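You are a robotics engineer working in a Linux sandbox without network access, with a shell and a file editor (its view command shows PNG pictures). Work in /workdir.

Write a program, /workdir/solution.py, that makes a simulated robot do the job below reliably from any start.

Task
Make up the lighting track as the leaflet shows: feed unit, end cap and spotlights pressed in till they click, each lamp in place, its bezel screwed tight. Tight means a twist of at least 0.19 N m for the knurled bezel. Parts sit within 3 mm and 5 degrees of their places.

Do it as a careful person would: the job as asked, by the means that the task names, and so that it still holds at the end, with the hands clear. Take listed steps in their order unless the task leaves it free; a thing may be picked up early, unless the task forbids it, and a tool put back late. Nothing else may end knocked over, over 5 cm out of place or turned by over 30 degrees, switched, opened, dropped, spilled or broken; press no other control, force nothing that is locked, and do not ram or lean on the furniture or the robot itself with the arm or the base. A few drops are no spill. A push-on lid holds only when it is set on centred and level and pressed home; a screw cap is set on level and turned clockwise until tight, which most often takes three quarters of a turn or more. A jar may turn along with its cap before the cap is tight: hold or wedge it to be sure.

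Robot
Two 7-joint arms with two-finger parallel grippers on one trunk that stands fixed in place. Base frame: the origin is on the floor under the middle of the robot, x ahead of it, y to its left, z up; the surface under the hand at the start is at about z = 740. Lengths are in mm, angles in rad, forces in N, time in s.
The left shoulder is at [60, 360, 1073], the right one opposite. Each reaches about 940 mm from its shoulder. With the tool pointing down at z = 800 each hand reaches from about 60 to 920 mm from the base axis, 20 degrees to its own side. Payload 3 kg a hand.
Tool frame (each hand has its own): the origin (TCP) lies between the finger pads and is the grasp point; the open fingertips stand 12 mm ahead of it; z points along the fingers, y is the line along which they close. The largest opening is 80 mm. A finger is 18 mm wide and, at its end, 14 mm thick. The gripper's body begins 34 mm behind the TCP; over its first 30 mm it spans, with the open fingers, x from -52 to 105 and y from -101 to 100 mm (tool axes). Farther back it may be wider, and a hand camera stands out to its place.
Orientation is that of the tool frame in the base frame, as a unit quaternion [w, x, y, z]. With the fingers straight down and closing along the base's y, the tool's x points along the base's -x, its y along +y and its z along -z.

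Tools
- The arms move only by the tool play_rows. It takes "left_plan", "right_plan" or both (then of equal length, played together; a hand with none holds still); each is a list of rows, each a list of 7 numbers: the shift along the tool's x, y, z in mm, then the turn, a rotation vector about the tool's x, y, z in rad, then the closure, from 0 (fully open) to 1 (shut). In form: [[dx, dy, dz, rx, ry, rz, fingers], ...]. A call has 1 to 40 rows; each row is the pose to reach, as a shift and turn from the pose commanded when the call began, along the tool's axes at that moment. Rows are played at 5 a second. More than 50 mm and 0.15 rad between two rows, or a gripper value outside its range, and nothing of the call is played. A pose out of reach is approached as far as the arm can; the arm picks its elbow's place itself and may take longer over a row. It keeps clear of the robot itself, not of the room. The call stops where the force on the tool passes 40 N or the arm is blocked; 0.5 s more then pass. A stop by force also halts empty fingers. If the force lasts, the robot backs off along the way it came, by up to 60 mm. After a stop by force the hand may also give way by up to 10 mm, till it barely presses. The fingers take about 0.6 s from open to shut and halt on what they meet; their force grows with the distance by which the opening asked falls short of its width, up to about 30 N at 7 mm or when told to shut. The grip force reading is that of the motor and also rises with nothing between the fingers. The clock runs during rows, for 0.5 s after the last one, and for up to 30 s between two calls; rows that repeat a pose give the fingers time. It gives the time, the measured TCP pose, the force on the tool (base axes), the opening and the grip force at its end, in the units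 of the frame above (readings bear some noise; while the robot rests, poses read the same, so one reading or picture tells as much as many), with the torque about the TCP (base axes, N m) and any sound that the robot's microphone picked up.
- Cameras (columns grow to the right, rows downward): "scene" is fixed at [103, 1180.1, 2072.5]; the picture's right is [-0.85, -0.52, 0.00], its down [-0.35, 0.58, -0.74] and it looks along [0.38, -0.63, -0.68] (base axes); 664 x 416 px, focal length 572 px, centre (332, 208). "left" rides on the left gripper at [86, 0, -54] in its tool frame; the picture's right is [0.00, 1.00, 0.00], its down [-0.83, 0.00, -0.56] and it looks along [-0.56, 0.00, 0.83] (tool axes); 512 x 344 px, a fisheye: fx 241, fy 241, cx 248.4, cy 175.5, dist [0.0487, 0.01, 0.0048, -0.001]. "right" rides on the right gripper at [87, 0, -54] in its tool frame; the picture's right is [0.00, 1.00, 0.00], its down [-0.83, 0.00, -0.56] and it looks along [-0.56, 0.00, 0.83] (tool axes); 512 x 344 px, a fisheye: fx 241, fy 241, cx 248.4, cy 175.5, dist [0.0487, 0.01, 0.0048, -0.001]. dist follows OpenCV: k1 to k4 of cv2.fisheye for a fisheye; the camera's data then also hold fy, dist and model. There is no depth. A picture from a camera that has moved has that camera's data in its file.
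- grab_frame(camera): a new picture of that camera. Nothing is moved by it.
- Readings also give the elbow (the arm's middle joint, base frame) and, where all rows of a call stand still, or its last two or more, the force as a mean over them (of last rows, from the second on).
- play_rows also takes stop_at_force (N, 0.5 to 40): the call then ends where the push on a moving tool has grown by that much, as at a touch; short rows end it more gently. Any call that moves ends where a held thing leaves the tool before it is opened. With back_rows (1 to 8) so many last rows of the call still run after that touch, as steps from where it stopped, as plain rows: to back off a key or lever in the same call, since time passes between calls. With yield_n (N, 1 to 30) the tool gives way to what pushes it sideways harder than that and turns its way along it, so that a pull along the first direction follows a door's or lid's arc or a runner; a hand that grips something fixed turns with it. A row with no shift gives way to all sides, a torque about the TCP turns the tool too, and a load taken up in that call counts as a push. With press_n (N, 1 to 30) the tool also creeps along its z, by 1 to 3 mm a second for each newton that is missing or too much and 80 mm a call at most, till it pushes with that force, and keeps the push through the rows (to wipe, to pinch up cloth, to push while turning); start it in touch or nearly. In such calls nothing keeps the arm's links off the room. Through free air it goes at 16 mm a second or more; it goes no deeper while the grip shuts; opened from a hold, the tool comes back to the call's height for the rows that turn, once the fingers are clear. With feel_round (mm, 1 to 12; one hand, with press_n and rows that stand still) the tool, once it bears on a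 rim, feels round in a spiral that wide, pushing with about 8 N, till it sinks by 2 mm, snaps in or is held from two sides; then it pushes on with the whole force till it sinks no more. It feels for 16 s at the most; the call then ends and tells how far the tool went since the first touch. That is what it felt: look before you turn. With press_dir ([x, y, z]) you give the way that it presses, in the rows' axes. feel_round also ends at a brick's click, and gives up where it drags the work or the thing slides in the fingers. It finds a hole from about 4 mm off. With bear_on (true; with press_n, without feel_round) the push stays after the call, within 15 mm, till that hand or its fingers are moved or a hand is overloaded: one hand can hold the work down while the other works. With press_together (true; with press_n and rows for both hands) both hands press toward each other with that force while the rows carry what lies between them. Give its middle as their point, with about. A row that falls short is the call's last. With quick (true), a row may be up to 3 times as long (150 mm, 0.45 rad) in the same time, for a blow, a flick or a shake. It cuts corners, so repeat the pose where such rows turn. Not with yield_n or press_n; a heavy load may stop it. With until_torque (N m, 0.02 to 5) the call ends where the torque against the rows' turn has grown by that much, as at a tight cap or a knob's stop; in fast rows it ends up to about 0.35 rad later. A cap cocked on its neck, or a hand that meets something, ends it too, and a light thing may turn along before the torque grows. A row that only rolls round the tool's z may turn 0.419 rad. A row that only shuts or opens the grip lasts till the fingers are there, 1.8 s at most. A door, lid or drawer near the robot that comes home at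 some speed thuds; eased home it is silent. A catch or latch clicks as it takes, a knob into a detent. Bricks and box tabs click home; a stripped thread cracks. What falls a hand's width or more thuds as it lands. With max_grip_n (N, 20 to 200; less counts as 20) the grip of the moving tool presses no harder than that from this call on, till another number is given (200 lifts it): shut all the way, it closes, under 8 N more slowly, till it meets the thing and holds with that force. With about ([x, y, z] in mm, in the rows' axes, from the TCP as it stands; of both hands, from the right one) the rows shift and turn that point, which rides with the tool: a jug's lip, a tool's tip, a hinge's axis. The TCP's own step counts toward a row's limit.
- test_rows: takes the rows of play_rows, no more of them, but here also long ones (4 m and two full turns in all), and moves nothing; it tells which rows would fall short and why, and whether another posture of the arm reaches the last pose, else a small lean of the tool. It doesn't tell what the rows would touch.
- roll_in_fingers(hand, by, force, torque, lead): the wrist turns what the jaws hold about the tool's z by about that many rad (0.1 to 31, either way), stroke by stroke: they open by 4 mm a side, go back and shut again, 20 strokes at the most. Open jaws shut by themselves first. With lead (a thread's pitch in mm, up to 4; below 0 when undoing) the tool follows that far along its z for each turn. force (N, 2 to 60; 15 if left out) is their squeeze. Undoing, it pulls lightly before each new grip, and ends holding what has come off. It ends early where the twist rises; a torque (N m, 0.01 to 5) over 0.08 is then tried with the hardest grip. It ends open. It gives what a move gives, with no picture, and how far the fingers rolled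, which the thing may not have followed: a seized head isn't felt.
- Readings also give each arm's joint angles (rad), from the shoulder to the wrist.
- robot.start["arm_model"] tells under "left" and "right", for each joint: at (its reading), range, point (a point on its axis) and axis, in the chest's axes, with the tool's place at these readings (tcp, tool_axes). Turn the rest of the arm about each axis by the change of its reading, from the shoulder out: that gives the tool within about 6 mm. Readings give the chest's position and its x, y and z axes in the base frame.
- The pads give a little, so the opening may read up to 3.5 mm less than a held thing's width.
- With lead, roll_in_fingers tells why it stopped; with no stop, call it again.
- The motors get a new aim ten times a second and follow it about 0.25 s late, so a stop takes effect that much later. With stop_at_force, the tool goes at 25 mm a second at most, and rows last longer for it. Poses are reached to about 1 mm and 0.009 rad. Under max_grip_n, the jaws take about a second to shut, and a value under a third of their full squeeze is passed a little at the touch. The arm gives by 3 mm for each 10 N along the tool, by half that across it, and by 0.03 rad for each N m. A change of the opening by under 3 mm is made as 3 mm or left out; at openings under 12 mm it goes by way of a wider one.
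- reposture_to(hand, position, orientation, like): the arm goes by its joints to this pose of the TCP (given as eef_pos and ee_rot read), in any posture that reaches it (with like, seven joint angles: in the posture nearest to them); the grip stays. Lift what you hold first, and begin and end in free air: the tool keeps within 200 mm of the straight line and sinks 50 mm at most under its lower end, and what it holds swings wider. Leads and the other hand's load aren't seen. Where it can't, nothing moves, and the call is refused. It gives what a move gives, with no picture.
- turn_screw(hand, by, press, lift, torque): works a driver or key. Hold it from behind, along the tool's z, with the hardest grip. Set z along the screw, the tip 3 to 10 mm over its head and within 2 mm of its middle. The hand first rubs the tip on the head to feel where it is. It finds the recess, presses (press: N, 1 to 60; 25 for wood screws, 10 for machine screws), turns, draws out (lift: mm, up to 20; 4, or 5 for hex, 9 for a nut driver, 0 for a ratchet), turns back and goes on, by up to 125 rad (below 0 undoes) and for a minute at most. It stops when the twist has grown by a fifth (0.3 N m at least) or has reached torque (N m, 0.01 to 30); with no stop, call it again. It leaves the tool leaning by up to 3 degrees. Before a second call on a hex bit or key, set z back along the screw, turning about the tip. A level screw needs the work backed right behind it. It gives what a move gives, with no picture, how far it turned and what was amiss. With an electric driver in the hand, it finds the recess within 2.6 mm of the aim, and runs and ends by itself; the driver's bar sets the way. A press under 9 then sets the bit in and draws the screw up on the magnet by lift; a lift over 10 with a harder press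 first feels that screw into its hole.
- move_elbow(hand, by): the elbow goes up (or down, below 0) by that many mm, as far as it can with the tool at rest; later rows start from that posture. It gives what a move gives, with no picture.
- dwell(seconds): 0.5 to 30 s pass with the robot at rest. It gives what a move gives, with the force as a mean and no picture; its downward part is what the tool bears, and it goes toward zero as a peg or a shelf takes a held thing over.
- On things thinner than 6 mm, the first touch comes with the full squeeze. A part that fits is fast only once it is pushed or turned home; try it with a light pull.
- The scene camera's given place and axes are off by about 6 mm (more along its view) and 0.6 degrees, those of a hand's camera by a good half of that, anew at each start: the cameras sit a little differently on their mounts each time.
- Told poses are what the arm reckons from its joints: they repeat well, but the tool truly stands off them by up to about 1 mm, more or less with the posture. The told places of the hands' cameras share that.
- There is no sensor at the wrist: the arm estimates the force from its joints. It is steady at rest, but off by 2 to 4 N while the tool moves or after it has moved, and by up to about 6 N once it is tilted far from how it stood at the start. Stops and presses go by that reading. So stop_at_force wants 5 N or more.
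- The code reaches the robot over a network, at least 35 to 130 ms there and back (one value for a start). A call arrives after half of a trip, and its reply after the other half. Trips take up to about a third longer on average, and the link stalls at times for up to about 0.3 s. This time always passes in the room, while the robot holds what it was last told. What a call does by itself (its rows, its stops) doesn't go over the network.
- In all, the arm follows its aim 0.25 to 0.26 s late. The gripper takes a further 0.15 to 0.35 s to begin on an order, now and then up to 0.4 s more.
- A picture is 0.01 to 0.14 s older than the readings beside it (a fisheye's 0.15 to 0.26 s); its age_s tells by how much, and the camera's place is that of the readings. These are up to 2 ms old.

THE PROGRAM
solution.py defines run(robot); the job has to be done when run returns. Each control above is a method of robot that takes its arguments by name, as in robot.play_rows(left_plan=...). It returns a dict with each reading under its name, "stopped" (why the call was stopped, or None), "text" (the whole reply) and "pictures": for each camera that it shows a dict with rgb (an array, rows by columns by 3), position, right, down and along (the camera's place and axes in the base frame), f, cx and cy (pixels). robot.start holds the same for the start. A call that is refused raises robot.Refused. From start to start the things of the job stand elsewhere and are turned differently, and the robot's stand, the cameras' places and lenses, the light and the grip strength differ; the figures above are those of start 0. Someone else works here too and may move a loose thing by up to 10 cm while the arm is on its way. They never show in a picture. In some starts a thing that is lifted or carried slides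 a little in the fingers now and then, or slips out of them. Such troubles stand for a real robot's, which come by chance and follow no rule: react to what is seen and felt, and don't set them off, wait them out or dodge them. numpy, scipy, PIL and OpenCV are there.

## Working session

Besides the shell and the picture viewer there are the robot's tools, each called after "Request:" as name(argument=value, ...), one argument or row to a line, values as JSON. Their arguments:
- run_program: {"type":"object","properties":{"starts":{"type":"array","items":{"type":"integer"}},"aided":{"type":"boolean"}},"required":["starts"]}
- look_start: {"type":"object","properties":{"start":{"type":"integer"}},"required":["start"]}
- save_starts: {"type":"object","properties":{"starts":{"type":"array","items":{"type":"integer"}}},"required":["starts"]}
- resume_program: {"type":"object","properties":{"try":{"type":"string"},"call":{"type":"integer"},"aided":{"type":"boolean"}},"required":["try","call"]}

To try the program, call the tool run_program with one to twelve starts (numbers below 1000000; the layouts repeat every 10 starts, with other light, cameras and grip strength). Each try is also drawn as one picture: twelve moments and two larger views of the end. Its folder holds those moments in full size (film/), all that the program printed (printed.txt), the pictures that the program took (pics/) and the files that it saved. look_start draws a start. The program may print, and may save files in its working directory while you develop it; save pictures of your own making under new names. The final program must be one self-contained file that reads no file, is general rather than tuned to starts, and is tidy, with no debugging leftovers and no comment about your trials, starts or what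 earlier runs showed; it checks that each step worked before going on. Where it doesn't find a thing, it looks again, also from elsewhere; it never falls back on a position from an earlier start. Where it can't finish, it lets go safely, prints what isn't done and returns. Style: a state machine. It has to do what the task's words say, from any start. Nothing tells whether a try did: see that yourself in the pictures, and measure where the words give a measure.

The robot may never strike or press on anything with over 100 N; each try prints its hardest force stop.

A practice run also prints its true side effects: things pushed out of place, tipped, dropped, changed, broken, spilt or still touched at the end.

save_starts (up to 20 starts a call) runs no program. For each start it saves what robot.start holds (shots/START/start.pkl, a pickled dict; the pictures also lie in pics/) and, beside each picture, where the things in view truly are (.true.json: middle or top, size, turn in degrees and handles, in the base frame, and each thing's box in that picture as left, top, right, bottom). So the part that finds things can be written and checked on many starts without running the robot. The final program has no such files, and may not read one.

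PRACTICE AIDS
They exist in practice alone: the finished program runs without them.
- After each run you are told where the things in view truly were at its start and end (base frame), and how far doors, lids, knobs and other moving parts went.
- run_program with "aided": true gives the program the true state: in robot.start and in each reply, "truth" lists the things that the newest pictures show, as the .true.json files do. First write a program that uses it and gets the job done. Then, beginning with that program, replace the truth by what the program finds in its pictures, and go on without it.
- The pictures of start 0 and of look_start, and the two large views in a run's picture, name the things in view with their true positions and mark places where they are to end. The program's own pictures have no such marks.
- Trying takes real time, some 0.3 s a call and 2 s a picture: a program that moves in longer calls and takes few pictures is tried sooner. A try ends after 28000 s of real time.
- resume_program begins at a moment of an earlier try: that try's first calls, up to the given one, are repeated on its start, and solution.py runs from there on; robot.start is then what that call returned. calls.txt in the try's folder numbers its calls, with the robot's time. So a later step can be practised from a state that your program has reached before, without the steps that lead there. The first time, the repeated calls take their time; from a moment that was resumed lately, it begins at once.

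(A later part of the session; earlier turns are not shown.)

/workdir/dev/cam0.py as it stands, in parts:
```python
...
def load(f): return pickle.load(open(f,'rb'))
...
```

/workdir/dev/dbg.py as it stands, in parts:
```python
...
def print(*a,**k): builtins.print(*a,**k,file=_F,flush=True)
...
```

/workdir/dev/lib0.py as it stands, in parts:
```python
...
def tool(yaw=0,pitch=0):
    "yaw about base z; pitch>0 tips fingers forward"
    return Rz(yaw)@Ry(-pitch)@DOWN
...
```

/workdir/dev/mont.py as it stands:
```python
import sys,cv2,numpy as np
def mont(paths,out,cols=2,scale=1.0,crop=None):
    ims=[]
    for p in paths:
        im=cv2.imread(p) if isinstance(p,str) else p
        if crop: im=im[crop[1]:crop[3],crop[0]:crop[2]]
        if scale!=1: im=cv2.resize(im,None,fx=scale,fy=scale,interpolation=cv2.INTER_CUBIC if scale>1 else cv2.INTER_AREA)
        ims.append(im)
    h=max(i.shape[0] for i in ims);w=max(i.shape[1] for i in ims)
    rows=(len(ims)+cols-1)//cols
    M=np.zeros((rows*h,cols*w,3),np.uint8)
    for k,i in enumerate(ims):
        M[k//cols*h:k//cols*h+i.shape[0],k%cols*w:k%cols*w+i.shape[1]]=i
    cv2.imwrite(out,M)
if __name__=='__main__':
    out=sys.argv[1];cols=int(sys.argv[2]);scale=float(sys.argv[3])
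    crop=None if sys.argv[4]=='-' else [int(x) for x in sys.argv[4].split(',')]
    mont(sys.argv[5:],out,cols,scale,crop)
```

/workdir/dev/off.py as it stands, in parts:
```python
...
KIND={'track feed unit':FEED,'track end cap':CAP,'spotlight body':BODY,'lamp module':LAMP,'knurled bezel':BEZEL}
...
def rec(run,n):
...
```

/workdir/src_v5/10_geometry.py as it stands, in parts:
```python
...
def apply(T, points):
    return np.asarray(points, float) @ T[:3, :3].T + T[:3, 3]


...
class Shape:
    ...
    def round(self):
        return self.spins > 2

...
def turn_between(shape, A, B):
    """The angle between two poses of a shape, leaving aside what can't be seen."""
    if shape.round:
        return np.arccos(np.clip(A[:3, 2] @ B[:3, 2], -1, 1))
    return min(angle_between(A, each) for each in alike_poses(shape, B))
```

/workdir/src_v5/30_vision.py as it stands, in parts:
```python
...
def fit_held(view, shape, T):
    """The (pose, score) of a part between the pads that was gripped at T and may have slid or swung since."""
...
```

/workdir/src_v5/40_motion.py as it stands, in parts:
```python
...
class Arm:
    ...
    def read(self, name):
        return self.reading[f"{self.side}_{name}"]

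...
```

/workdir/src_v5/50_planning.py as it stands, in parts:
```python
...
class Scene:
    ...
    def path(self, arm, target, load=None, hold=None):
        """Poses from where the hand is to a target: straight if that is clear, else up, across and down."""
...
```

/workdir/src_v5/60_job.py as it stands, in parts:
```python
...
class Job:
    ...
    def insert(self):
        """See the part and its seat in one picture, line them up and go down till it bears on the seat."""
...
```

```bash
cd /workdir; sed -n 40,100p runs/026_start2211/calls.txt | tr '\n' ';' | sed 's/ s play_rows/p/g; s/ s grab_frame/G/g; s/ s test_rows/t/g'; echo; ls runs/026_start2211/pics | grep png | sed -n 20,32p | tr '\n' ' '; echo; grep -n "def fit_held" -A42 src/30_vision.py; grep -n "def fit_edges" -A60 src/30_vision.py; cat dev/off.py
```

```text
40 127.7G;41 129.7t;42 131.0p;43 133.0p;44 134.5p;45 137.8p;46 137.8G;47 139.0p;48 140.4p;49 143.0p;50 144.3p;51 146.4p;52 163.5p;53 164.7p;54 166.4p;55 166.5G;56 169.1p;57 171.7p;58 173.0p;59 175.3p;60 178.6p;61 195.7p;62 199.0p;63 215.7p;64 216.9p;65 220.3p;66 224.8p;67 226.0p;68 227.5p;69 229.5p;70 233.0p;71 233.1G;72 234.8p;73 234.8G;74 240.6p;75 240.6G;76 245.8p;77 249.5p;78 249.6G;79 273.5p;80 273.5G;81 273.8t;82 274.9p;83 278.2p;84 279.8p;85 283.6p;86 283.6G;87 284.8p;88 285.8p;89 286.7p;90 289.6p;91 290.9p;92 293.4p;93 295.2p;94 297.1p;95 297.2G;96 306.3p;97 306.3G;98 306.8t;99 308.4p;100 310.1p;
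050_left.png 053_left.png 060_left.png 071_left.png 091_left.png 093_left.png 096_left.png 099_left.png 102_left.png 108_left.png 118_left.png 121_left.png 127_left.png 
197:def fit_held(view, shape, T):
198-    """The (pose, score) of a part between the pads that was gripped at T and may have slid or swung since."""
199-    axes, pivot = view.tool[:3, :3], view.tool[:3, 3]
200-
201-    def amount_shown(pose):
202-        return 1 + len(np.unique(view.edges_of(shape, pose, ())[1] // 8, axis=0))
203-
204-    def fit(start, reaches, slid=True):
205-        slack = np.array((2.5, 0.7, 2.5, 0.01, 0.04, 0.05) if slid else (1.0, 0.5, 1.0, 0.005, 0.008, 0.02))
206-        slack[5] *= not shape.round
207-        pose, support, _ = fit_edges([view], shape, start, slack, (), reaches, axes, pivot)
208-        moved = norm(apply(pose, shape.centre) - apply(T, shape.centre)) + 25 * turn_between(shape, pose, T)
209-        return pose, support * ramp(amount_shown(pose) / expected, 0.1, 0.85) - slid * (0.08 + 0.001 * moved)
210-
211-    expected = amount_shown(T)
212-    slides = np.vstack([grid([-8, -4, 0, 4, 8], [0], [-4, 0, 4, 8, 12], [0], np.arange(-2, 3) * 0.15, [0]),
213-                        grid([-3, 0, 3], [0], [0, 4], [0], [0], [] if shape.round else [-0.5, -0.25, 0.25, 0.5])])
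214-    rough = sorted((fit(nudged(T, pivot, axes, slide), (6, 4)) for slide in slides), key=lambda each: -each[1])
215-    pose, score = best_of([fit(T, (6, 4, 3, 2, 2, 2), False)] + [fit(pose, (4, 3, 2, 2)) for pose, _ in rough[:10]])
216-    rounding = 0.3 if shape.round else 0.7          # by which the edges that face the camera stand back
217-    return shifted(pose, rounding * axes[:, 0]), score
218-
219-
220-def sweep(views, colour, inside, outside, places):
221-    """Of places (x, y, yaw) on the table, the pose where points inside have a colour and those outside don't."""
222-    scores = np.zeros(len(places))
223-    cos, sin = np.cos(places[:, 2:]), np.sin(places[:, 2:])
224-    for view in views:
225-        pixels = grid(np.arange(view.size[1]), np.arange(view.size[0]))[:, ::-1]
226-        free = np.isinf(view.hand_depth(view.rays(pixels))).reshape(view.size[::-1])
227-        image = cv2.GaussianBlur(view.colour(colour) * free, (0, 0), 1.2)
228-        for points, sign in ((inside, 1), (outside, -1)):
229-            for x, y, z in points:
230-                at = np.c_[places[:, :1] + cos * x - sin * y, places[:, 1:2] + sin * x + cos * y, TABLE + z + 0 * cos]
231-                scores += sign * view.sample(image, view.project(at)) / len(points)
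232-    x, y, yaw = places[scores.argmax()]
233-    return (x, y, yaw), scores.max() / 2 / len(views)
234-
235-
236-def around(place, span, step, swing, turn_step):
237-    shifts = np.arange(-span, span + 1e-6, step)
238-    return np.array(place) + grid(shifts, shifts, np.arange(-swing, swing + 1e-6, turn_step))
239-
157:def fit_edges(views, shape, T, slack, others=(), reaches=(5, 3, 2, 2), axes=np.eye(3), pivot=None):
158-    """Lay a model's edges on those in the pictures.
159-
160-    slack holds how far the pose may be off, as three shifts and three turns along axes.  Six
161-    more numbers also let the camera move on its mount.  Returns the pose, the share of its
162-    edges that the pictures bear out, and the camera's move.
163-    """
164-    slack = np.r_[slack, np.zeros(12 - len(slack))]
165-    free = np.nonzero(slack)[0]
166-    pivot = apply(T, shape.centre) if pivot is None else pivot
167-    step, support = np.zeros(12), 0.0
168-
169-    def project(view, points, step):
170-        return view.project(apply(nudged(T, pivot, axes, step), points),
171-                            view.camera @ frame(step[6:9], turn(*step[9:])))
172-
173-    for reach in reaches:
174-        slopes, gaps, strengths = [], [], []
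175-        for view in views:
176-            points, _, normals = view.edges_of(shape, nudged(T, pivot, axes, step), others)
177-            if len(points):
178-                pixels = project(view, points, step)
179-                gap, strength = view.nearest_edges(pixels, normals, reach)
180-                slopes.append(np.stack([((project(view, points, step + 0.01 * slack * (np.arange(12) == k)) - pixels)
181-                                         * normals).sum(1) / 0.01 for k in free], 1))
182-                gaps.append(gap)
183-                strengths.append(strength)
184-        if sum(map(len, gaps)) < 12:
185-            return T, 0.0, np.eye(4)
186-        slopes, gaps, strengths = np.vstack(slopes), np.concatenate(gaps), np.concatenate(strengths)
187-        change = np.zeros(len(free))
188-        for scale in np.array([1.0, 0.5, 0.3, 0.2, 0.2]) * reach:
189-            weight = ramp(strengths, 0.015, 0.1) / (1 + ((gaps - slopes @ change) / scale) ** 2)
190-            change = np.linalg.solve(slopes.T * weight @ slopes + np.eye(len(free)),
191-                                     slopes.T @ (weight * gaps) - step[free] / slack[free])
192-        step[free] += change * slack[free]
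193-        support = np.mean(ramp(strengths, 0.015, 0.05) * ramp(np.abs(gaps - slopes @ change), 1.6, 0.8))
194-    return nudged(T, pivot, axes, step), support, frame(step[6:9], turn(*step[9:]))
195-
196-
197-def fit_held(view, shape, T):
198-    """The (pose, score) of a part between the pads that was gripped at T and may have slid or swung since."""
199-    axes, pivot = view.tool[:3, :3], view.tool[:3, 3]
200-
201-    def amount_shown(pose):
202-        return 1 + len(np.unique(view.edges_of(shape, pose, ())[1] // 8, axis=0))
203-
204-    def fit(start, reaches, slid=True):
205-        slack = np.array((2.5, 0.7, 2.5, 0.01, 0.04, 0.05) if slid else (1.0, 0.5, 1.0, 0.005, 0.008, 0.02))
206-        slack[5] *= not shape.round
207-        pose, support, _ = fit_edges([view], shape, start, slack, (), reaches, axes, pivot)
208-        moved = norm(apply(pose, shape.centre) - apply(T, shape.centre)) + 25 * turn_between(shape, pose, T)
209-        return pose, support * ramp(amount_shown(pose) / expected, 0.1, 0.85) - slid * (0.08 + 0.001 * moved)
210-
211-    expected = amount_shown(T)
212-    slides = np.vstack([grid([-8, -4, 0, 4, 8], [0], [-4, 0, 4, 8, 12], [0], np.arange(-2, 3) * 0.15, [0]),
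213-                        grid([-3, 0, 3], [0], [0, 4], [0], [0], [] if shape.round else [-0.5, -0.25, 0.25, 0.5])])
214-    rough = sorted((fit(nudged(T, pivot, axes, slide), (6, 4)) for slide in slides), key=lambda each: -each[1])
215-    pose, score = best_of([fit(T, (6, 4, 3, 2, 2, 2), False)] + [fit(pose, (4, 3, 2, 2)) for pose, _ in rough[:10]])
216-    rounding = 0.3 if shape.round else 0.7          # by which the edges that face the camera stand back
217-    return shifted(pose, rounding * axes[:, 0]), score
import sys,glob,json,pickle,time,os
for f in sorted(glob.glob('/workdir/src/[1-8]*.py')): exec(compile(open(f).read(),f,'exec'))
sys.path.insert(0,'/workdir/dev'); from mont import mont
np.set_printoptions(precision=2,suppress=True,linewidth=170)
class FakeArm:
    def __init__(s,h): s.side=h; s.mount_error=np.eye(4)
def mkview(p,h,read,arm=None):
    a=arm or FakeArm(h); q=read[h+'_ee_rot']; a.pose=frame(read[h+'_eef_pos'],Rotation.from_quat([*q[1:],q[0]]).as_matrix()); a.opening=read[h+'_gripper_width']
    return View(p,a)
def loadv(f,h,arm=None):
    p=pickle.load(open(f,'rb')); return mkview(p,h,p['read'],arm)
def draw(view,items,sc=2):
    im=cv2.resize(np.clip(view.rgb[...,::-1],0,255).astype(np.uint8),None,fx=sc,fy=sc,interpolation=cv2.INTER_CUBIC)
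    for shape,T in items:
        px=view.edges_of(shape,T,())[1] if shape.lines else view.project(apply(T,shape.skin))
        for q in px: cv2.circle(im,tuple(int(a) for a in np.round(q*sc+(sc-1)/2)),1,(0,255,0),-1)
    return np.ascontiguousarray(im[::-1,::-1])
KIND={'track feed unit':FEED,'track end cap':CAP,'spotlight body':BODY,'lamp module':LAMP,'knurled bezel':BEZEL}
def yawof(T): return np.degrees(np.arctan2(T[1,0],T[0,0]))
def rec(run,n):
    "recorded view -> (view, record, things)"
    r=pickle.load(open(f'/workdir/runs/{run}/v{n:03d}.pkl','rb')); r['rgb']=cv2.imdecode(r['rgb'],1)
    a=FakeArm(r['side']); a.pose=r['tool']; a.opening=r['opening']; a.mount_error=r['mount']
    S=Scene()
    for t in [S.track,S.leaflet,S.block]+S.parts:
        if t.name in r['poses']: t.pose,t.done=r['poses'][t.name]
    r['P']=next((p for p in S.parts if p.name==r['part']),None)
    return View(r,a),r,S
def crop(view,im,point,w,h,sc):
    c=view.project(np.array(point,float))*sc; c=np.array(im.shape[1::-1])-c
    return cv2.getRectSubPix(im,(w,h),tuple(map(float,c)))
```

```bash
cd /workdir && P=runs/026_start2211/pics; python3 dev/mont.py v/m1.png 3 1.0 - $P/053_left.png $P/060_left.png $P/071_left.png $P/091_left.png $P/108_left.png $P/118_left.png
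cat > dev/t32.py <<'E'
import sys; sys.path.insert(0,'/workdir/dev')
exec(open('/workdir/dev/off.py').read())
from multiprocessing import Pool
def one(run):
    out=[]
    for f in sorted(glob.glob(f'/workdir/runs/{run}/v*.pkl')):
        r=pickle.load(open(f,'rb'))
        if r['state']=='insert' and r['part'] in('feed unit','end cap') and r['hold'] is not None and r['truth']:
            v,r,S=rec(run,int(f[-7:-4])); P=r['P']; T=v.tool@r['hold']
            L=[t for t in r['truth'] if KIND.get(t['name']) is P.shape]
            if not L: continue
            t=L[0]; R=v.tool[:3,:3]
            pose,score=fit_held(v,P.shape,T)
            foot=(0,0,-16)
            out.append((P.name,run,f[-7:-4],score,R.T@(apply(T,P.shape.centre)-t['centre']),R.T@(apply(pose,P.shape.centre)-t['centre']),R.T@(apply(pose,foot)-apply(T,foot)),np.degrees(turn_between(P.shape,pose,T)),t['tilt']))
    return out
runs=[os.path.basename(d) for d in sorted(glob.glob('/workdir/runs/01[67]_*')+glob.glob('/workdir/runs/02[015]_*'))]
with Pool(2) as p: res=sum(p.map(one,runs),[])
for n in('feed unit','end cap'):
    print(n)
    for x in res:
        if x[0]==n: print(f"{x[1][1:3]}/{x[1][9:]} v{x[2]} q{x[3]:.2f} grip{x[4].round(1)} seen{x[5].round(1)} foot{x[6].round(1)} turn{x[7]:.1f} tilt{x[8]}")
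E
export OMP_NUM_THREADS=1 OPENBLAS_NUM_THREADS=1; time python3 dev/t32.py
```

```text
feed unit
16/20 v014 q0.78 grip[ 1.  -1.   0.4] seen[ 1.3 -0.4  0.8] foot[0.3 0.7 0.4] turn0.2 tilt1
16/26 v058 q0.70 grip[ 0.2  0.3 -0.1] seen[-1.   0.5  2.8] foot[1.8 0.2 2.8] turn5.4 tilt0
16/26 v059 q0.75 grip[-0.7  0.4  3.4] seen[-0.6  0.3  2.9] foot[ 0.1 -0.2 -0.6] turn0.4 tilt2
16/26 v062 q0.76 grip[ 0.4 -0.  -0.5] seen[-0.4  0.2  1. ] foot[-2.8  0.1  1.4] turn3.8 tilt1
16/28 v014 q0.75 grip[-0.7  0.1  0.4] seen[ 0.  -0.5  0.2] foot[ 0.7 -0.6 -0.2] turn0.1 tilt0
16/36 v085 q0.74 grip[-1.5 -0.   0.2] seen[-0.9 -0.  -0.2] foot[ 0.6  0.  -0.4] turn0.2 tilt0
16/37 v014 q0.79 grip[ 0.2 -0.8 -0. ] seen[ 0.8 -1.2  0.8] foot[ 0.5 -0.5  0.8] turn0.3 tilt0
16/38 v014 q0.75 grip[-1.  -0.3  0.3] seen[-0.3 -0.5  0.5] foot[ 0.8 -0.1  0.2] turn0.4 tilt0
16/41 v014 q0.79 grip[ 0.7 -0.1 -0.4] seen[ 1.5 -0.2 -0.4] foot[ 0.8 -0.1  0. ] turn0.1 tilt1
16/43 v014 q0.77 grip[-0.5 -0.2 -0.1] seen[-0.2 -0.7  0.2] foot[-0.8 -0.7  0.3] turn1.9 tilt1
17/44 v014 q0.74 grip[-0.2  0.1  0.3] seen[0.4 0.3 1.4] foot[0.4 0.3 1.1] turn0.3 tilt1
17/45 v014 q0.81 grip[-1.9  0.5  0.5] seen[-1.4  0.1  0.7] foot[ 0.3 -0.4  0.2] turn0.2 tilt0
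17/46 v014 q0.78 grip[-0.7 -0.2 -0.3] seen[ 0.4 -0.8 -0.2] foot[ 1.1 -0.5  0.1] turn0.2 tilt0
17/47 v014 q0.80 grip[0.6 0.  0.4] seen[ 0.1 -0.1  1.5] foot[-1.6 -0.1  1.3] turn1.9 tilt1
17/48 v014 q0.66 grip[ 0.2 -0.5  0.2] seen[-0.  -1.2  1.1] foot[-1.3 -0.9  1. ] turn2.1 tilt1
17/49 v014 q0.73 grip[-0.4 -0.5 -0.2] seen[-0.8 -0.2  0.2] foot[-1.5  0.3  0.6] turn1.9 tilt0
17/50 v014 q0.70 grip[ 0.  -0.6 -0.4] seen[ 0.5 -0.9 -0.2] foot[ 0.4 -0.3  0.2] turn0.8 tilt1
17/51 v014 q0.66 grip[-1.7 -0.5  0.4] seen[-0.1 -1.3 -2.1] foot[ 0.1 -1.1 -2.4] turn2.8 tilt1
17/52 v014 q0.79 grip[-0.9 -0.2 -0.1] seen[ 0.8 -0.6  0.8] foot[ 1.6 -0.5  1. ] turn0.2 tilt0
17/53 v014 q0.76 grip[1.8 0.7 0.4] seen[ 2.2  0.4 -2.4] foot[-1.7 -0.5 -2.5] turn3.8 tilt1
17/56 v014 q0.80 grip[ 0.8  0.2 -0.3] seen[ 0.4  1.  -0.4] foot[-0.5  1.  -0.1] turn0.6 tilt1
17/58 v014 q0.76 grip[-0.2 -0.2 -0.2] seen[ 0.6 -1.1 -0.2] foot[ 0.9 -1.  -0. ] turn0.6 tilt1
20/60 v018 q0.76 grip[-0.8 -0.5  0.6] seen[-0.8 -0.2  1. ] foot[0.1 0.3 0.4] turn0.3 tilt0
20/61 v018 q0.79 grip[ 0.4 -0.3 -0.4] seen[-0.5 -1.4  0.2] foot[-2.1 -1.2  0.7] turn2.5 tilt0
20/62 v018 q0.67 grip[1.  0.1 0.1] seen[ 0.7 -0.1  1.4] foot[-1.5 -0.2  1.4] turn2.4 tilt1
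20/63 v018 q0.75 grip[-1.8 -0.6  0.3] seen[-0.5  0.1  1.4] foot[1.1 0.8 1.1] turn0.3 tilt0
20/65 v041 q0.65 grip[-1.7  0.2 -0.7] seen[-0.8 -0.2  0.5] foot[ 1.1 -0.5  1.1] turn0.6 tilt3
20/66 v017 q0.79 grip[ 0.4  0.2 -0.4] seen[ 1.1  0.6 -0. ] foot[0.6 0.5 0.4] turn0.6 tilt1
20/67 v018 q0.75 grip[-0.4 -0.6  0.4] seen[ 0.3 -0.6  0.6] foot[0.8 0.  0.2] turn0.4 tilt0
20/68 v018 q0.74 grip[-0.2  0.2  0.2] seen[-0.3 -0.8  0.9] foot[-1.2 -1.2  0.9] turn2.0 tilt0
21/70 v018 q0.71 grip[ 1.   0.  -0.7] seen[ 0.1 -0.2  1.5] foot[-2.8 -0.3  2.4] turn3.4 tilt1
21/74 v018 q0.78 grip[ 0.8 -0.6  0. ] seen[ 1.1 -0.7  0.6] foot[ 0.3 -0.1  0.5] turn0.2 tilt0
21/77 v018 q0.73 grip[-0.3  0.4  0.2] seen[-0.6 -0.5 -0. ] foot[-2.1 -0.9  0. ] turn3.4 tilt2
21/79 v018 q0.64 grip[-1.  -0.2  0.2] seen[-0.5  0.3  0.6] foot[-0.5  0.2  0.5] turn1.8 tilt1
25/102 v018 q0.71 grip[0.6 0.7 0.1] seen[0.4 0.9 0.8] foot[-1.4 -0.   0.9] turn2.3 tilt0
25/104 v018 q0.73 grip[ 0.6 -0.3  0.3] seen[0.2 0.3 1.4] foot[-0.7  0.8  1.1] turn1.0 tilt2
25/108 v018 q0.70 grip[-0.6 -0.5 -0.1] seen[-0.9 -0.7 -0.8] foot[-0.2 -0.2 -0.8] turn0.9 tilt1
end cap
16/20 v017 q0.72 grip[0.6 0.2 0.6] seen[-1.6  0.5  2. ] foot[-2.3  0.1  1.4] turn1.0 tilt0
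16/26 v024 q0.75 grip[-0.1  0.3  0.6] seen[-1.1  0.7  1.8] foot[-0.4  0.2  1.3] turn2.5 tilt0
16/28 v023 q0.66 grip[ 0.1 -0.2 -0.4] seen[-1.4 -0.9  1.2] foot[-1.7 -0.9  1.6] turn1.2 tilt1
16/36 v088 q0.74 grip[ 0.1 -0.9  0.6] seen[ 4.2 -0.2 -1. ] foot[ 4.   0.6 -1.6] turn1.6 tilt1
16/37 v017 q0.70 grip[ 0.2 -0.2  0.9] seen[ 1.5 -0.7  1. ] foot[ 1.3 -0.6  0.1] turn0.4 tilt1
16/38 v017 q0.67 grip[ 0.6 -0.7  0.6] seen[ 0.  -0.4 -5.7] foot[-4.8  0.1 -6.3] turn16.2 tilt0
16/38 v018 q0.75 grip[-0.8 -0.1 -6.3] seen[-0.6 -0.3 -6.6] foot[ 0.2 -0.2 -0.3] turn0.3 tilt0
16/38 v026 q0.70 grip[1.2 1.  0.8] seen[2.7 1.6 0.6] foot[ 1.3  0.6 -0.2] turn0.6 tilt1
16/41 v017 q0.87 grip[-1.8  0.8 -0.4] seen[-2.8  2.2  0.5] foot[-1.1  1.7  0.9] turn1.5 tilt0
16/43 v017 q0.68 grip[-0.2  0.3  0.7] seen[-1.2 -0.   2.3] foot[-1.4 -0.5  1.6] turn1.5 tilt0
17/44 v017 q0.66 grip[-1.6 -0.2  0.8] seen[-0.3  0.6  0.3] foot[ 1.1  0.7 -0.5] turn1.5 tilt1
17/45 v017 q0.66 grip[-0.3  0.8  0.4] seen[0.4 0.8 0.7] foot[ 0.7 -0.   0.2] turn0.1 tilt0
17/46 v017 q0.67 grip[-1.3 -0.7  0.6] seen[-0.8 -0.7 -0.5] foot[ 1.7 -0.1 -1.1] turn4.8 tilt0
17/47 v017 q0.80 grip[ 2.7 -0.4 -0.1] seen[-1.6 -0.2  2.6] foot[-4.   0.3  2.6] turn1.8 tilt1
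17/48 v017 q0.69 grip[ 0.2 -0.8  0.2] seen[ 0.9 -1.  -7.6] foot[-4.1 -0.1 -7.8] turn18.9 tilt0
17/49 v017 q0.68 grip[ 0.9 -0.7  0.5] seen[-0.7 -0.2  1.4] foot[-1.   0.4  0.8] turn3.7 tilt1
17/50 v017 q0.74 grip[-0.7 -0.1 -0.2] seen[-2.6 -0.2  0.9] foot[-2.1 -0.1  1. ] turn0.9 tilt1
17/50 v018 q0.77 grip[ 0.1 -0.1 -0.1] seen[-0.   0.   0.2] foot[-0.1  0.1  0.2] turn0.3 tilt0
17/50 v025 q0.74 grip[-1.4 -0.2  0.1] seen[-2.2 -0.5  0.6] foot[-1.2 -0.5  0.5] turn1.6 tilt0
17/50 v026 q0.70 grip[-1.3  0.3 -0. ] seen[-0.8  0.1 -0.2] foot[ 0.5 -0.2 -0.2] turn0.3 tilt0
17/51 v017 q0.81 grip[ 0.5 -0.2  0.3] seen[ 1.3 -0.2 -0.1] foot[ 0.8  0.1 -0.4] turn0.2 tilt0
17/52 v017 q0.67 grip[1.3 0.1 0.3] seen[ 0.9 -0.9  1.3] foot[ 0.6 -1.1  0.8] turn3.8 tilt1
17/53 v017 q0.70 grip[ 0.7  0.3 -0.4] seen[ 0.9 -0.2 -0.7] foot[ 1.2 -0.5 -0.4] turn3.9 tilt0
17/56 v017 q0.68 grip[-0.2  0.1  0.6] seen[ 1.   0.9 -0.3] foot[ 2.1  0.7 -0.9] turn3.7 tilt1
17/58 v017 q0.70 grip[0.9 0.4 0.2] seen[-0.1 -1.  -7.9] foot[-5.7 -1.4 -8. ] turn18.6 tilt1
20/60 v027 q0.76 grip[-0.1  0.4  2.2] seen[0.7 0.8 2.7] foot[0.8 0.3 0.5] turn0.3 tilt2
20/61 v021 q0.84 grip[0.8 0.7 0.7] seen[-1.1  1.9  1.5] foot[-2.   1.4  0.8] turn1.7 tilt1
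20/62 v021 q0.68 grip[2.4 0.5 0.2] seen[2.8 0.3 4.3] foot[-4.  -0.4  4.2] turn16.7 tilt1
20/63 v021 q0.66 grip[-0.3 -1.2  0.4] seen[0.4 0.  0.9] foot[1.6 1.1 0.4] turn3.6 tilt1
20/65 v054 q0.92 grip[0.3 0.1 0.7] seen[ 0.3  1.6 -0.2] foot[-0.1  1.9 -0.9] turn1.6 tilt1
20/66 v020 q0.71 grip[0.2 0.4 0.3] seen[ 4.6  0.7 -1.5] foot[ 4.3  0.2 -1.7] turn0.9 tilt1
20/67 v034 q0.69 grip[ 0.1 -0.6 -0.1] seen[ 0.2 -0.9 -0.5] foot[ 1.1 -0.4 -0.5] turn4.2 tilt0
20/68 v021 q0.72 grip[0.2 0.3 0.3] seen[ 0.5  0.2 -0.3] foot[ 1.3 -0.1 -0.7] turn3.8 tilt0
21/70 v021 q0.78 grip[ 0.8 -0.7 -0.2] seen[ 0.8 -0.1  0.5] foot[0.1 0.5 0.7] turn0.6 tilt1
21/74 v021 q0.64 grip[ 1.2 -0.4 -0.1] seen[ 0.4 -1.   0.9] foot[ 0.3 -0.8  1. ] turn4.2 tilt1
21/77 v021 q0.76 grip[-0.7  0.2  0.1] seen[-6.9 -1.6 13.3] foot[-1.  -1.9 10.8] turn22.7 tilt0
21/79 v021 q0.68 grip[ 0.7 -0.6 -0.3] seen[-9.3 -1.8  7.1] foot[-11.1  -1.3   7.4] turn4.5 tilt1
25/102 v021 q0.69 grip[1.1 0.3 0.2] seen[-3.1  0.2  2.9] foot[-4.  -0.   2.7] turn1.2 tilt0
25/104 v021 q0.75 grip[ 1.9 -0.4  0.7] seen[ 1.6 -0.7  1. ] foot[ 0.7 -0.4  0.4] turn3.7 tilt1
25/108 v021 q0.62 grip[-2.9  0.4 -3.3] seen[-1.8  0.1 -1.3] foot[ 2.3 -0.3  1.7] turn4.9 tilt1
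real	0m47.897s
user	1m26.548s
sys	0m0.602s
```

View /workdir/v/m1.png

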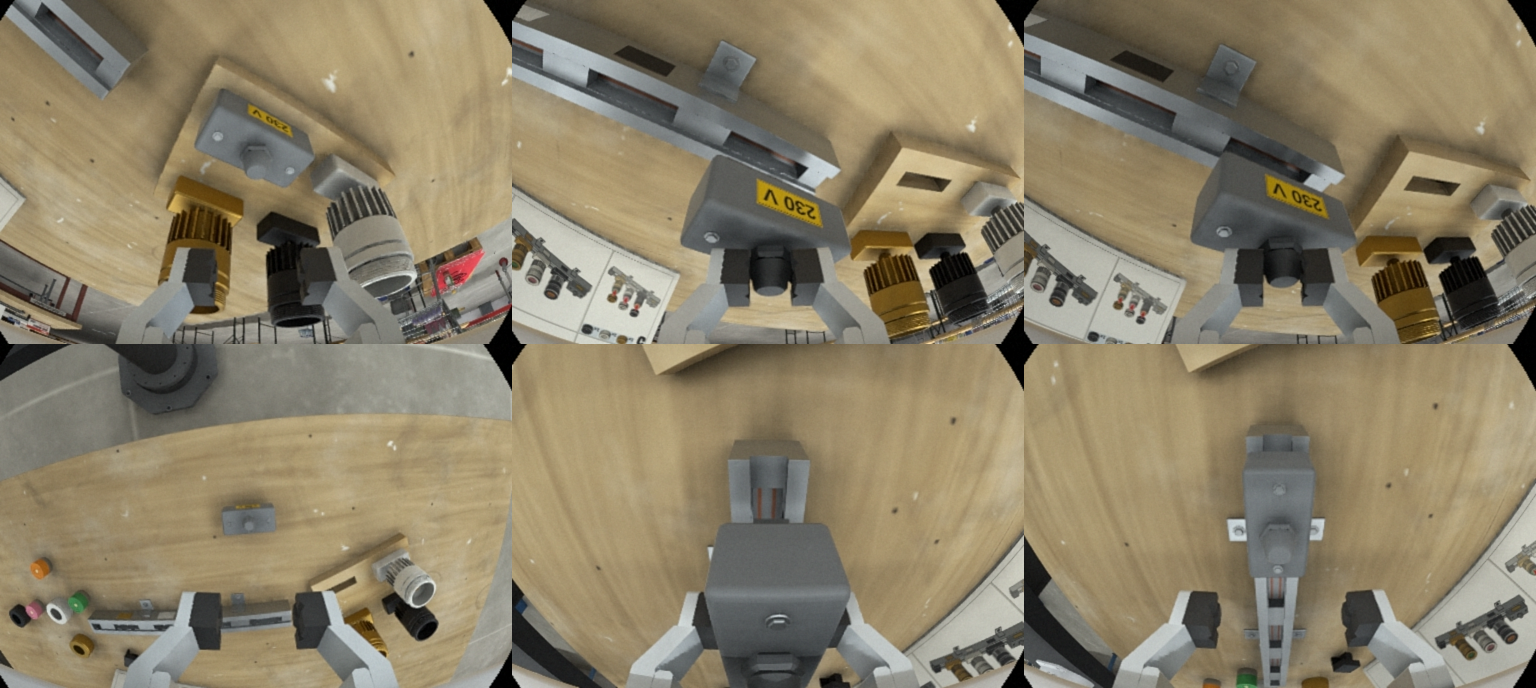

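```bash
cd /workdir && grep -oh "heard: [a-z ,]*" runs/01[5-9]_*/log.txt runs/02*_*/log.txt | sort | uniq -c; grep -l "random" dev/t*.py; cat src/50_planning.py
```

```text
    189 heard: snap 
     38 heard: thud
      2 heard: thud 
      2 heard: thud, thud
      1 heard: thud, thud, thud
dev/t14.py
dev/t17.py
dev/t19.py
dev/t20.py
dev/t23.py
# ---------------------------------------------------------------------------- planning

HOVER = 70.0                        # height over a grasp from which the hand looks at the part
LOWEST_LOOK = 930.0                 # height of the TCP above which it clears a part that lies anywhere
PLAY = 16.0                         # how much wider than a part the fingers open
RELAY_COST = 1.5                    # of a stop on the table
LONGEST_SHOVE = 60                  # how far a part is pushed before it is looked at again
LEAD = 12.0                         # the gap at which the fingers come down beside it
FOOTPRINT = 30.0                    # the mean distance from its middle at which a long part rubs on the table

# The ways that the hand may face on a part.
ACROSS = [turn(z=way) for way in (0, np.pi)]
LENGTHWISE = [turn(z=np.pi / 2) @ way for way in ACROSS]
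ENDWISE = [turn(x=np.pi / 2) @ way for way in ACROSS]
FLATS, ALL_ROUND = ([turn(z=2 * np.pi * k / count) for k in range(count)] for count in (6, 48))

# How parts are taken: the ways, the width between the pads, the best point for the TCP, the
# stretch (sideways, upward) from there that the pads can bear on, and a cost.
HOLDS = {FEED: [(ACROSS, 35.4, (0, 0, 18), (-15, 15), (-15, 9), 0.0),
                (FLATS, 17.5, (0, 0, 44), (0, 0), (-14, -2), 0.2),          # the nut of its cable gland
                (LENGTHWISE, 73.4, (0, 0, 18), (-15, 15), (-15, 9), 0.5),
                (LENGTHWISE, 17.5, (0, 0, 44), (0, 0), (-14, 2), 0.9)],
         BODY: [(ALL_ROUND, 52.0, (0, 0, 81), (0, 0), (-18, 9), 0.0)],
         CAP: [(ACROSS, 35.4, (4, 0, 14), (-14, 14), (-13, -2), 0.0),
               (LENGTHWISE, 30.6, (4, 0, 14), (-16, 16), (-13, -2), 0.0)],
         LAMP: [(ACROSS[:1], 38.0, (0, 0, 26), (0, 0), (-26, 5), 0.0),
                (ENDWISE, 31.6, (0, -6, 15.8), (-10, 10), (-16, 9), 0.5)],
         BEZEL: [(ACROSS[:1], 56.0, (0, 0, 18), (0, 0), (-18, 10), 0.0),
                 (ENDWISE, 28.7, (0, -27, 14.3), (-8, 8), (-3, 0), 0.5)]}
# The axes that may point up when a part is set down on the table, each with a cost for how easily it then moves.
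RESTS = {FEED: [((0, 0, 1), 0.0), ((0, 1, 0), 0.0)],
         BODY: [((0, 0, 1), 0.7), ((0, 1, 0), 0.0), ((0.3, 0.954, 0), 0.1), ((-0.3, 0.954, 0), 0.1)],
         CAP: [(up, 0.0) for up in ((0, 0, 1), (0, 1, 0), (0, -1, 0), (-1, 0, 0), (0, 0, -1))],
         LAMP: [((0, 0, 1), 0.0), ((1, 0, 0), 0.5), ((0, 0, -1), 0.0)],
         BEZEL: [((0, 0, 1), 0.0), ((1, 0, 0), 0.5), ((0, 0, -1), 0.0)]}


def pad_cost(under, full):
    """The cost of a pad's bearing on a face whose points are given in the tool frame; inf if it is too little."""
    borne = (np.abs(under[:, 0]) < 7.5) & (under[:, 2] > -5) & (under[:, 2] < FINGERTIP - 1.5)
    extent = np.ptp(full[borne], axis=0) if borne.any() else np.zeros(3)
    return 0.5 * ramp(extent.sum(), 11 + 0.3 * np.ptp(full[:, 0]), 4) if extent.max() >= 4 else np.inf


@lru_cache(maxsize=None)
def grips(shape):
    """Tool poses on a part, in its own frame, with their widths and costs.

    For each pitch of the hand these are the best grip and some that give up part of it to keep
    the hand farther back or aside.
    """
    found = []
    shifts = grid(np.arange(-5, 6), [0], np.arange(-13, 5)) * (4.0 if shape is BODY else 2.5)
    pulls = grid([0, 0.035, 0.15])[:, None] * grid([-1, 0, 1], [0], [-1])
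    for ways, width, point, sides, heights, cost in HOLDS[shape]:
        face = grid(np.arange(sides[0], sides[1] + 1, 2), [0], np.arange(heights[0], heights[1] + 1))
        for pitch in np.arange(-40, 40) * np.pi / 40:
            R = turn(y=pitch) @ DOWN
            costs = np.array([cost + 0.02 * norm(shift) + pad_cost((face - shift) @ R, face) for shift in shifts])
            for best in np.unique((costs - pulls @ (shifts @ R).T).argmin(-1)):
                found += [(frame(point, way) @ frame(shifts[best], R), width, costs[best]) for way in ways]
    return tuple(map(np.array, zip(*found)))


@lru_cache(maxsize=None)
def grip_fits(shape, k):
    """Whether in grip k nothing but the pads touches the part."""
    tools, widths, _ = grips(shape)
    return all(gap_between(solid, tools[k], shape, np.eye(4)) > 1.5 for solid in (PALM, fingers(round(widths[k] + 5))))


def upset(up):
    """By how many quarter turns a part is from upright, given the z of its own z."""
    return int(round(np.arccos(np.clip(up, -1, 1)) / (np.pi / 2)))


def resting(shape, R, spot):
    """The pose with these axes at which a shape touches the table, its middle over a spot."""
    T = frame(spot - R @ shape.centre, R)
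    return lifted(T, TABLE - lowest(shape, T))


def spread(width):
    return np.minimum(width + PLAY, FULL_OPENING)


def backed_off(tool, by):
    """A tool pose after a move that is as upward as it can be without brushing what is between the fingers."""
    way = UP - tool[2, 1] * tool[:3, 1]
    return shifted(tool, by * way / norm(way))


@dataclass
class Plan:
    arm: Arm
    grip: np.ndarray                # the tool's pose in the part's frame
    width: float
    goal: np.ndarray                # where the part is let go
    final: bool                     # True for its seat, False for a stop on the table
    cost: float


@dataclass
class Shove:
    arm: Arm
    start: np.ndarray               # the pose of the shut fingers beside a part, or on it
    shift: np.ndarray               # their level move from there
    drags: bool
    cost: float


def over_table(arm, tools, openings):
    """The hand's distance from the table.  That of the fingers counts tenfold, for they may come close."""
    palm = (tools[..., 2, :3] @ PALM.hull.T).min(-1)
    tips = (np.minimum(FINGERTIP * tools[..., 2, 2], 0)
            - 9 * np.abs(tools[..., 2, 0]) - (openings / 2 + 14) * np.abs(tools[..., 2, 1]))
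    height, drum = tools[..., 2, 3] - TABLE, arm.drum(tools)[..., 2].min(0) - DRUM_RADIUS - 15
    return np.min([height + palm, 10 * (height + tips - 0.5), drum - TABLE], 0)


def hand_gap(arm, tool, opening, things, supports=(), least=2.0):
    """The hand's distance from things and the table, or anything under least.  Fingers may come close to supports."""
    gap, drum = over_table(arm, tool, opening), arm.drum(tool)
    for thing in sorted(things, key=lambda thing: norm(thing.centre() - tool[:3, 3])):
        if gap < least:
            break
        if norm(thing.centre() - (tool[:3, 3] + drum[1]) / 2) > thing.shape.radius + HAND_RADIUS:
            continue
        leeway = 10 if thing in supports else 1
        gap = min(gap, gap_between(PALM, tool, thing.shape, thing.pose),
                  gap_between(fingers(round(opening)), tool, thing.shape, thing.pose) * leeway,
                  thing.shape.distance(thing.pose, drum).min() - DRUM_RADIUS)
    return gap


class Scene:
    """What is known to stand where."""

    def __init__(self):
        self.track = Thing("track", TRACK, "grey", done=True)
        self.leaflet = Thing("leaflet", SHEET, "white")
        self.block = Thing("block", BLOCK, "wood")
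        self.parts = leaflet_parts(self.track)

    def things(self, *but):
        return [thing for thing in [self.track, self.leaflet, self.block] + self.parts
                if thing.pose is not None and thing not in but]

    def place_block(self):
        """The block is where the parts stand that are supplied in it."""
        standing = [part.pose for part in self.parts if part.shape in (FEED, BODY) and part.pose is not None]
        if standing:
            slots = np.array([apply(inv(standing[0]), pose[:3, 3]) for pose in standing])
            middle = apply(standing[0], (slots.min(0) + slots.max(0)) / 2)
            self.block.pose = frame((*middle[:2], TABLE), standing[0][:3, :3])

    def with_spotlights(self, *but):
        """The things as they will stand once the spotlights are on the track."""
        bodies = [part for part in self.parts if part.shape is BODY and not part.done]
        return self.things(*but, *bodies) + [replace(body, pose=lifted(body.seat(), 15)) for body in bodies]

    def free_spots(self, part, count):
        """Bare places on the robot's side of the track, the handiest first."""
        spots = grid(np.arange(500, 700, 20.0), np.arange(-300, 600, 20.0), [TABLE + 15])
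        room = np.min([thing.shape.distance(thing.pose, spots) for thing in self.things(part)], 0) - part.shape.radius
        detour = norm(spots - part.seat()[:3, 3], axis=1) + norm(spots - part.centre(), axis=1)
        costs = detour / 300 + 2 * ramp(room, 90, 40)
        costs[room < 40] = np.inf
        found = []
        while len(found) < count and np.isfinite(costs.min()):
            found.append(spots[costs.argmin()])
            costs[norm(spots - found[-1], axis=1) < 55] = np.inf
        return found

    def path(self, arm, target, load=None, hold=None):
        """Poses from where the hand is to a target: straight if that is clear, else up, across and down."""
        things, start = self.things(load), arm.pose
        stride = 30.0 if load else 42.0

        def clear(tool):
            gaps = [hand_gap(arm, tool, arm.opening if load else FULL_OPENING * (1 - arm.closure), things, least=18)]
            if load:
                gaps += [gap_between(load.shape, tool @ hold, thing.shape, thing.pose) for thing in things]
                gaps.append(lowest(load.shape, tool @ hold) - TABLE - 25)
            return min(gaps) > 18

        def headroom(tool):
            return min(gap_between(load.shape, lifted(tool, by) @ hold, thing.shape, thing.pose, 3.0)
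                       for by in (22, 40, 60) for thing in things)

        poses = arm.glide(start, target, stride)
        if all(map(clear, [start] + poses)):
            return poses
        aside = []
        if load and headroom(start) < 0:
            aside = arm.glide(start, max((shifted(start, edge[:3]) for edge in circle(15, 3, 12)), key=headroom), 8.0)
            start = aside[-1]
        for height in np.arange(min(start[2, 3], target[2, 3]) + 10, 1090, 15):
            A, B = (lifted(T, max(0, height - T[2, 3])) for T in (start, target))
            poses = arm.glide(A, B, stride)
            if all(map(clear, [A, B] + poses)):
                return aside + arm.glide(start, A, stride) + poses + arm.glide(B, target, 20.0)
        raise Setback("there is no clear way")


class Station:
    """A place where a part is taken or let go, in one of some poses.

    An option is an arm with a grip.  Its cost counts reach alone until it has been checked.
    """

    def __init__(self, arms, part, poses, things, supports=(), fee=0.0, extras=0.0):
        self.arms, self.part, self.poses = arms, part, np.array(poses)
        self.things, self.supports, self.fee = things, supports, fee
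        self.tools, self.widths, _ = grips(part.shape)
        self.strains = np.vstack([self.reach(arm) + extras for arm in arms])
        self.costs = self.strains.min(1)
        self.numbers = np.nonzero(self.costs < np.inf)[0]
        self.chosen = {}                # the best pose for each option that has been checked

    def reach(self, arm):
        """How awkward each grip (rows) is at each pose (columns)."""
        usable = self.tools[:, :3, 2] @ self.poses[:, 2, :3].T < -0.45
        rows, columns = np.nonzero(usable)
        tools = self.poses[columns] @ self.tools[rows]
        costs = arm.strain(tools) + 0.01 * arm.strain(lifted(tools, 110))
        for bad in self.part.bad_tools:
            costs += 1.5 * ((norm(tools[:, :3, :3] - bad[:3, :3], axis=(1, 2)) < 0.5)
                            & (norm(tools[:, :3, 3] - bad[:3, 3], axis=1) < 40))
        strains = np.full(usable.shape, np.inf, np.float32)
        strains[usable] = np.where(over_table(arm, tools, spread(self.widths[rows])) > 2, costs, np.inf)
        return strains

    def option(self, number):
        side, k = divmod(number, len(self.tools))
        return self.arms[side], k

    def check(self, number):
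        """Add the cost of the open hand's nearness to things, here and just above; False if that is done already."""
        if number in self.chosen:
            return False
        arm, k = self.option(number)
        self.costs[number], self.chosen[number] = np.inf, None
        for strain, pose in sorted(zip(self.strains[number], self.poses), key=lambda pair: pair[0]):
            if strain >= self.costs[number]:
                break
            tool, opening = pose @ self.tools[k], spread(self.widths[k])
            gap = hand_gap(arm, tool, opening, self.things, self.supports)
            if gap > 2:
                gap = min(gap, hand_gap(arm, backed_off(tool, 25), opening, self.things, self.supports))
            cost = strain + 2 * ramp(gap, 14, 2) ** 2
            if gap > 2 and cost < self.costs[number]:
                self.costs[number], self.chosen[number] = cost, pose
        return True


class Planner:
    """Finds the cheapest route of a part to its seat, with stops on the table where it needs another grasp."""

    def __init__(self, scene, arms, part, things=None):
        self.scene, self.arms, self.part = scene, arms, part
        shape, now = part.shape, scene.things(part)
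        tools, _, costs = grips(shape)
        self.costs = np.tile(costs, len(arms)).astype(np.float32)
        later = scene.with_spotlights(part) if shape.round else now
        self.all_things = list({*now, *later})
        if shape.round:
            poses, goals = alike_poses(shape, part.pose), alike_poses(shape, lifted(part.seat(), 8))
            extras = np.where(tilt_of(tools) < 0.01, 0, np.inf)[:, None]
        else:
            poses, goals = [part.pose], alike_poses(shape, part.seat())
            extras = np.array([shape.spins > 1 and part.pose[2, 2] > 0.9 and goal[:3, 0] @ part.pose[:3, 0] < -0.5
                               for goal in goals]) * 2.0
        self.start = Station(arms, part, poses, things or now, [scene.block])
        self.seat = Station(arms, part, goals, later, [part.host, part.needs], extras=extras)
        self.stops = []

    def table_stops(self):
        """Places on the table where the part is no more upset than now; at a pinch it is put down as it lies."""
        part, along = self.part, self.scene.track.pose[:3, :3]
        for up, fee in RESTS[part.shape] + [(part.pose[2, :3], 1.0)] * part.tumbled:
            level = upset(up[2])
            R = along @ Rotation.align_vectors([UP], [up])[0].as_matrix()
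            yaws = np.arange(12) * np.pi / 6 if level == 1 or (level and not part.shape.round) else [0.0]
            spots = self.scene.free_spots(part, 4 if level else 8) if level <= upset(part.pose[2, 2]) else []
            for rank, spot in enumerate(spots):
                for yaw in yaws:
                    poses = alike_poses(part.shape, resting(part.shape, turn(z=yaw) @ R, spot))
                    yield Station(self.arms, part, poses, self.all_things, fee=RELAY_COST + fee + 0.05 * rank)

    def route(self, relayed, count):
        """What looks cheapest so far: its cost, and for each of its legs the best few (from, to, option)."""
        direct = self.costs + self.seat.costs           # from holding the part on to the end
        relay, stops = np.full(len(direct), np.inf), np.zeros(len(direct), int)
        for index, stop in list(enumerate(self.stops)) * 2:
            numbers = stop.numbers
            costs = stop.costs[numbers]
            onward = (costs + np.minimum(direct[numbers], relay[numbers])).min(initial=np.inf)
            costs = self.costs[numbers] + costs + stop.fee + onward
            better = costs < relay[numbers]
            relay[numbers[better]], stops[numbers[better]] = costs[better], index
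        totals, legs, here = [], [], self.start
        while here is not self.seat:
            last = (direct <= relay) & (bool(totals) or not relayed)
            costs = here.costs + np.where(last, direct, relay)
            totals.append(costs.min())
            leg = [(here, self.seat if last[number] else self.stops[stops[number]], number)
                   for number in np.argsort(costs, kind="stable")[:count] if costs[number] < np.inf]
            legs, here = legs + leg, leg[0][1] if leg else self.seat
        return totals[0], legs

    def check(self, legs):
        """Check the options of some legs, those at the stops last; False if there is nothing new."""
        misfits = [number for here, _, number in legs if not grip_fits(self.part.shape, here.option(number)[1])]
        self.costs[misfits] = np.inf
        ends = [(station, number) for *stations, number in legs for station in stations if number not in misfits]
        return (any([station.check(number) for station, number in ends if station in (self.start, self.seat)])
                or bool(misfits) or any([station.check(number) for station, number in ends]))

    def solve(self, limit, relayed):
        """Check what looks cheapest till it stays so; its first leg, or None if it is over the limit."""
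        for count in itertools.count(4, 2):
            cost, legs = self.route(relayed, min(count, 60))
            if cost >= limit:
                return None
            if not self.check(legs):
                break
        _, goal, number = legs[0]
        arm, k = goal.option(number)
        turned = inv(self.part.pose) @ self.start.chosen[number]
        return Plan(arm, turned @ goal.tools[k], goal.widths[k], goal.chosen[number] @ inv(turned),
                    goal is self.seat, cost)

    def best(self, limit=np.inf, relayed=False):
        """The first leg of the best route that costs less than a limit and, if relayed, has a stop; or None."""
        plan = self.solve(min(limit, RELAY_COST + 0.3), relayed)
        if not plan:
            self.stops = list(self.table_stops())
        return plan or self.solve(limit, relayed)

    def best_shove(self):
        """For a part that has no route, a shove toward a pose from which it has one; or None."""
        part, start, best, limit = self.part, self.start, None, np.inf
        self.stops = list(self.table_stops())

        def room(move):
            return min(gap_between(part.shape, move @ part.pose, thing.shape, thing.pose) for thing in start.things)

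        least, askew = min(room(np.eye(4)) - 1, 3), np.abs(part.pose[2, :3]).max() < 0.98
        for tip, way, drags, motion in strokes(part):
            moves = {far: nudged(np.eye(4), part.centre(), np.eye(3), far * motion) for far in range(10, 170, 10)}
            free = next((far - 10 for far, move in moves.items() if room(move) < least), 160)
            length = min(free, LONGEST_SHOVE) + LEAD * (not drags)
            shove = free and handiest_shove(self.arms, part, tip, length * way, drags, start.things)
            for far in sorted({min(free, far) for far in (LONGEST_SHOVE, 110, 160)}) if shove else ():
                self.start = Station(self.arms, part, moves[far] @ start.poses, start.things, start.supports)
                cost = shove.cost + far / 40 + 10 * (drags and askew)
                plan = self.solve(limit - cost, False)
                if plan:
                    best, limit = shove, plan.cost + cost
        return best


def strokes(part):
    """Ways to move a part with the shut fingers: a drag on a flat top, a push at its middle, or one at an end.

    Yields where their tip starts, its way, whether it drags, and the part's shift and turn for each mm.
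    """
    centre = part.centre()
    skin = apply(part.pose, part.shape.skin) - centre
    for way in circle(1, 0, 12)[:, :3]:
        if abs(part.pose[2, 2]) > 0.98 or part.shape in (FEED, CAP):
            yield centre + skin[:, 2].max() * UP, way, True, np.r_[way, 0, 0, 0]
        side = np.cross(UP, way)
        half = np.ptp(skin @ side) / 2
        for aside in (0, 16 - half, half - 16) if half > 50 else (0,):
            behind = (skin[np.abs(skin @ side - aside) < 14] @ way).min() - LEAD - 10
            motion = np.r_[FOOTPRINT ** 2 * way, -aside * UP] / (FOOTPRINT ** 2 + aside ** 2)
            yield centre + aside * side + behind * way - 6 * UP, way, False, motion


def handiest_shove(arms, part, tip, shift, drags, things):
    """The best arm and attitude for a stroke of the fingertips, or None."""
    options, angles = [], grid(np.arange(11) * 0.1, np.arange(-3, 4) * 0.4, np.arange(-4, 3) * 0.8)
    for arm, (lean, swing, roll) in itertools.product(arms, angles):
        R = turn(z=arm.bearing(frame(tip)) + swing) @ turn(y=-lean) @ turn(z=roll - swing) @ DOWN
        start = frame(tip - FINGERTIP * R[:, 2], R)
        tools = np.array([lifted(start, 50)] + [shifted(start, share * shift) for share in np.linspace(0, 1, 4)])
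        options.append((arm.strain(tools).max(), arm, tools))
    best, limit = None, np.inf
    for strain, arm, tools in sorted(options, key=lambda option: option[0]):
        if strain >= limit:
            break
        gap = np.inf if drags else 5 * hand_gap(arm, tools[1], 0, [part])
        for tool in tools:
            gap = min(gap, hand_gap(arm, tool, 0, things)) if gap > 2 else gap
        cost = strain + 2 * ramp(gap, 14, 2) ** 2
        if gap > 2 and cost < limit:
            best, limit = Shove(arm, tools[1], shift, drags, cost), cost
    return best


def early_plan(scene, arms, part):
    """A relay for a part that the spotlights will be in the way of; or None."""
    if part.pose is None or (part.reachable_at is not None and norm(part.reachable_at - part.centre()) < 10):
        return None
    along, behind, _ = apply(inv(scene.track.pose), part.centre())
    shut_in = behind > 0 and abs(along - POCKETS[2]) < 255
    plan, later = None, None if shut_in else Planner(scene, arms, part, scene.with_spotlights(part)).best()
    if not later or later.cost > RELAY_COST + 0.9:
        plan = Planner(scene, arms, part).best(later.cost - 0.6 if later else np.inf, relayed=True)
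    if not plan:
        part.reachable_at = part.centre()
    return plan


def way_down(scene, arm, part, hold, skip):
    """A plan that sets a held part down as it now hangs, on a bare spot; some spots are skipped."""
    held = replace(part, pose=arm.pose @ hold)
    goals = [resting(part.shape, held.pose[:3, :3], spot) for spot in scene.free_spots(held, 12)]
    goals = [goal for goal in goals if np.isfinite(arm.strain(goal @ inv(hold)))
             and min(gap_between(PALM, goal @ inv(hold), thing.shape, thing.pose) for thing in scene.things()) > 10]
    if not goals:
        raise Setback("there is no place to set it down")
    return Plan(arm, inv(hold), arm.opening, goals[skip % len(goals)], False, 0.0)
```

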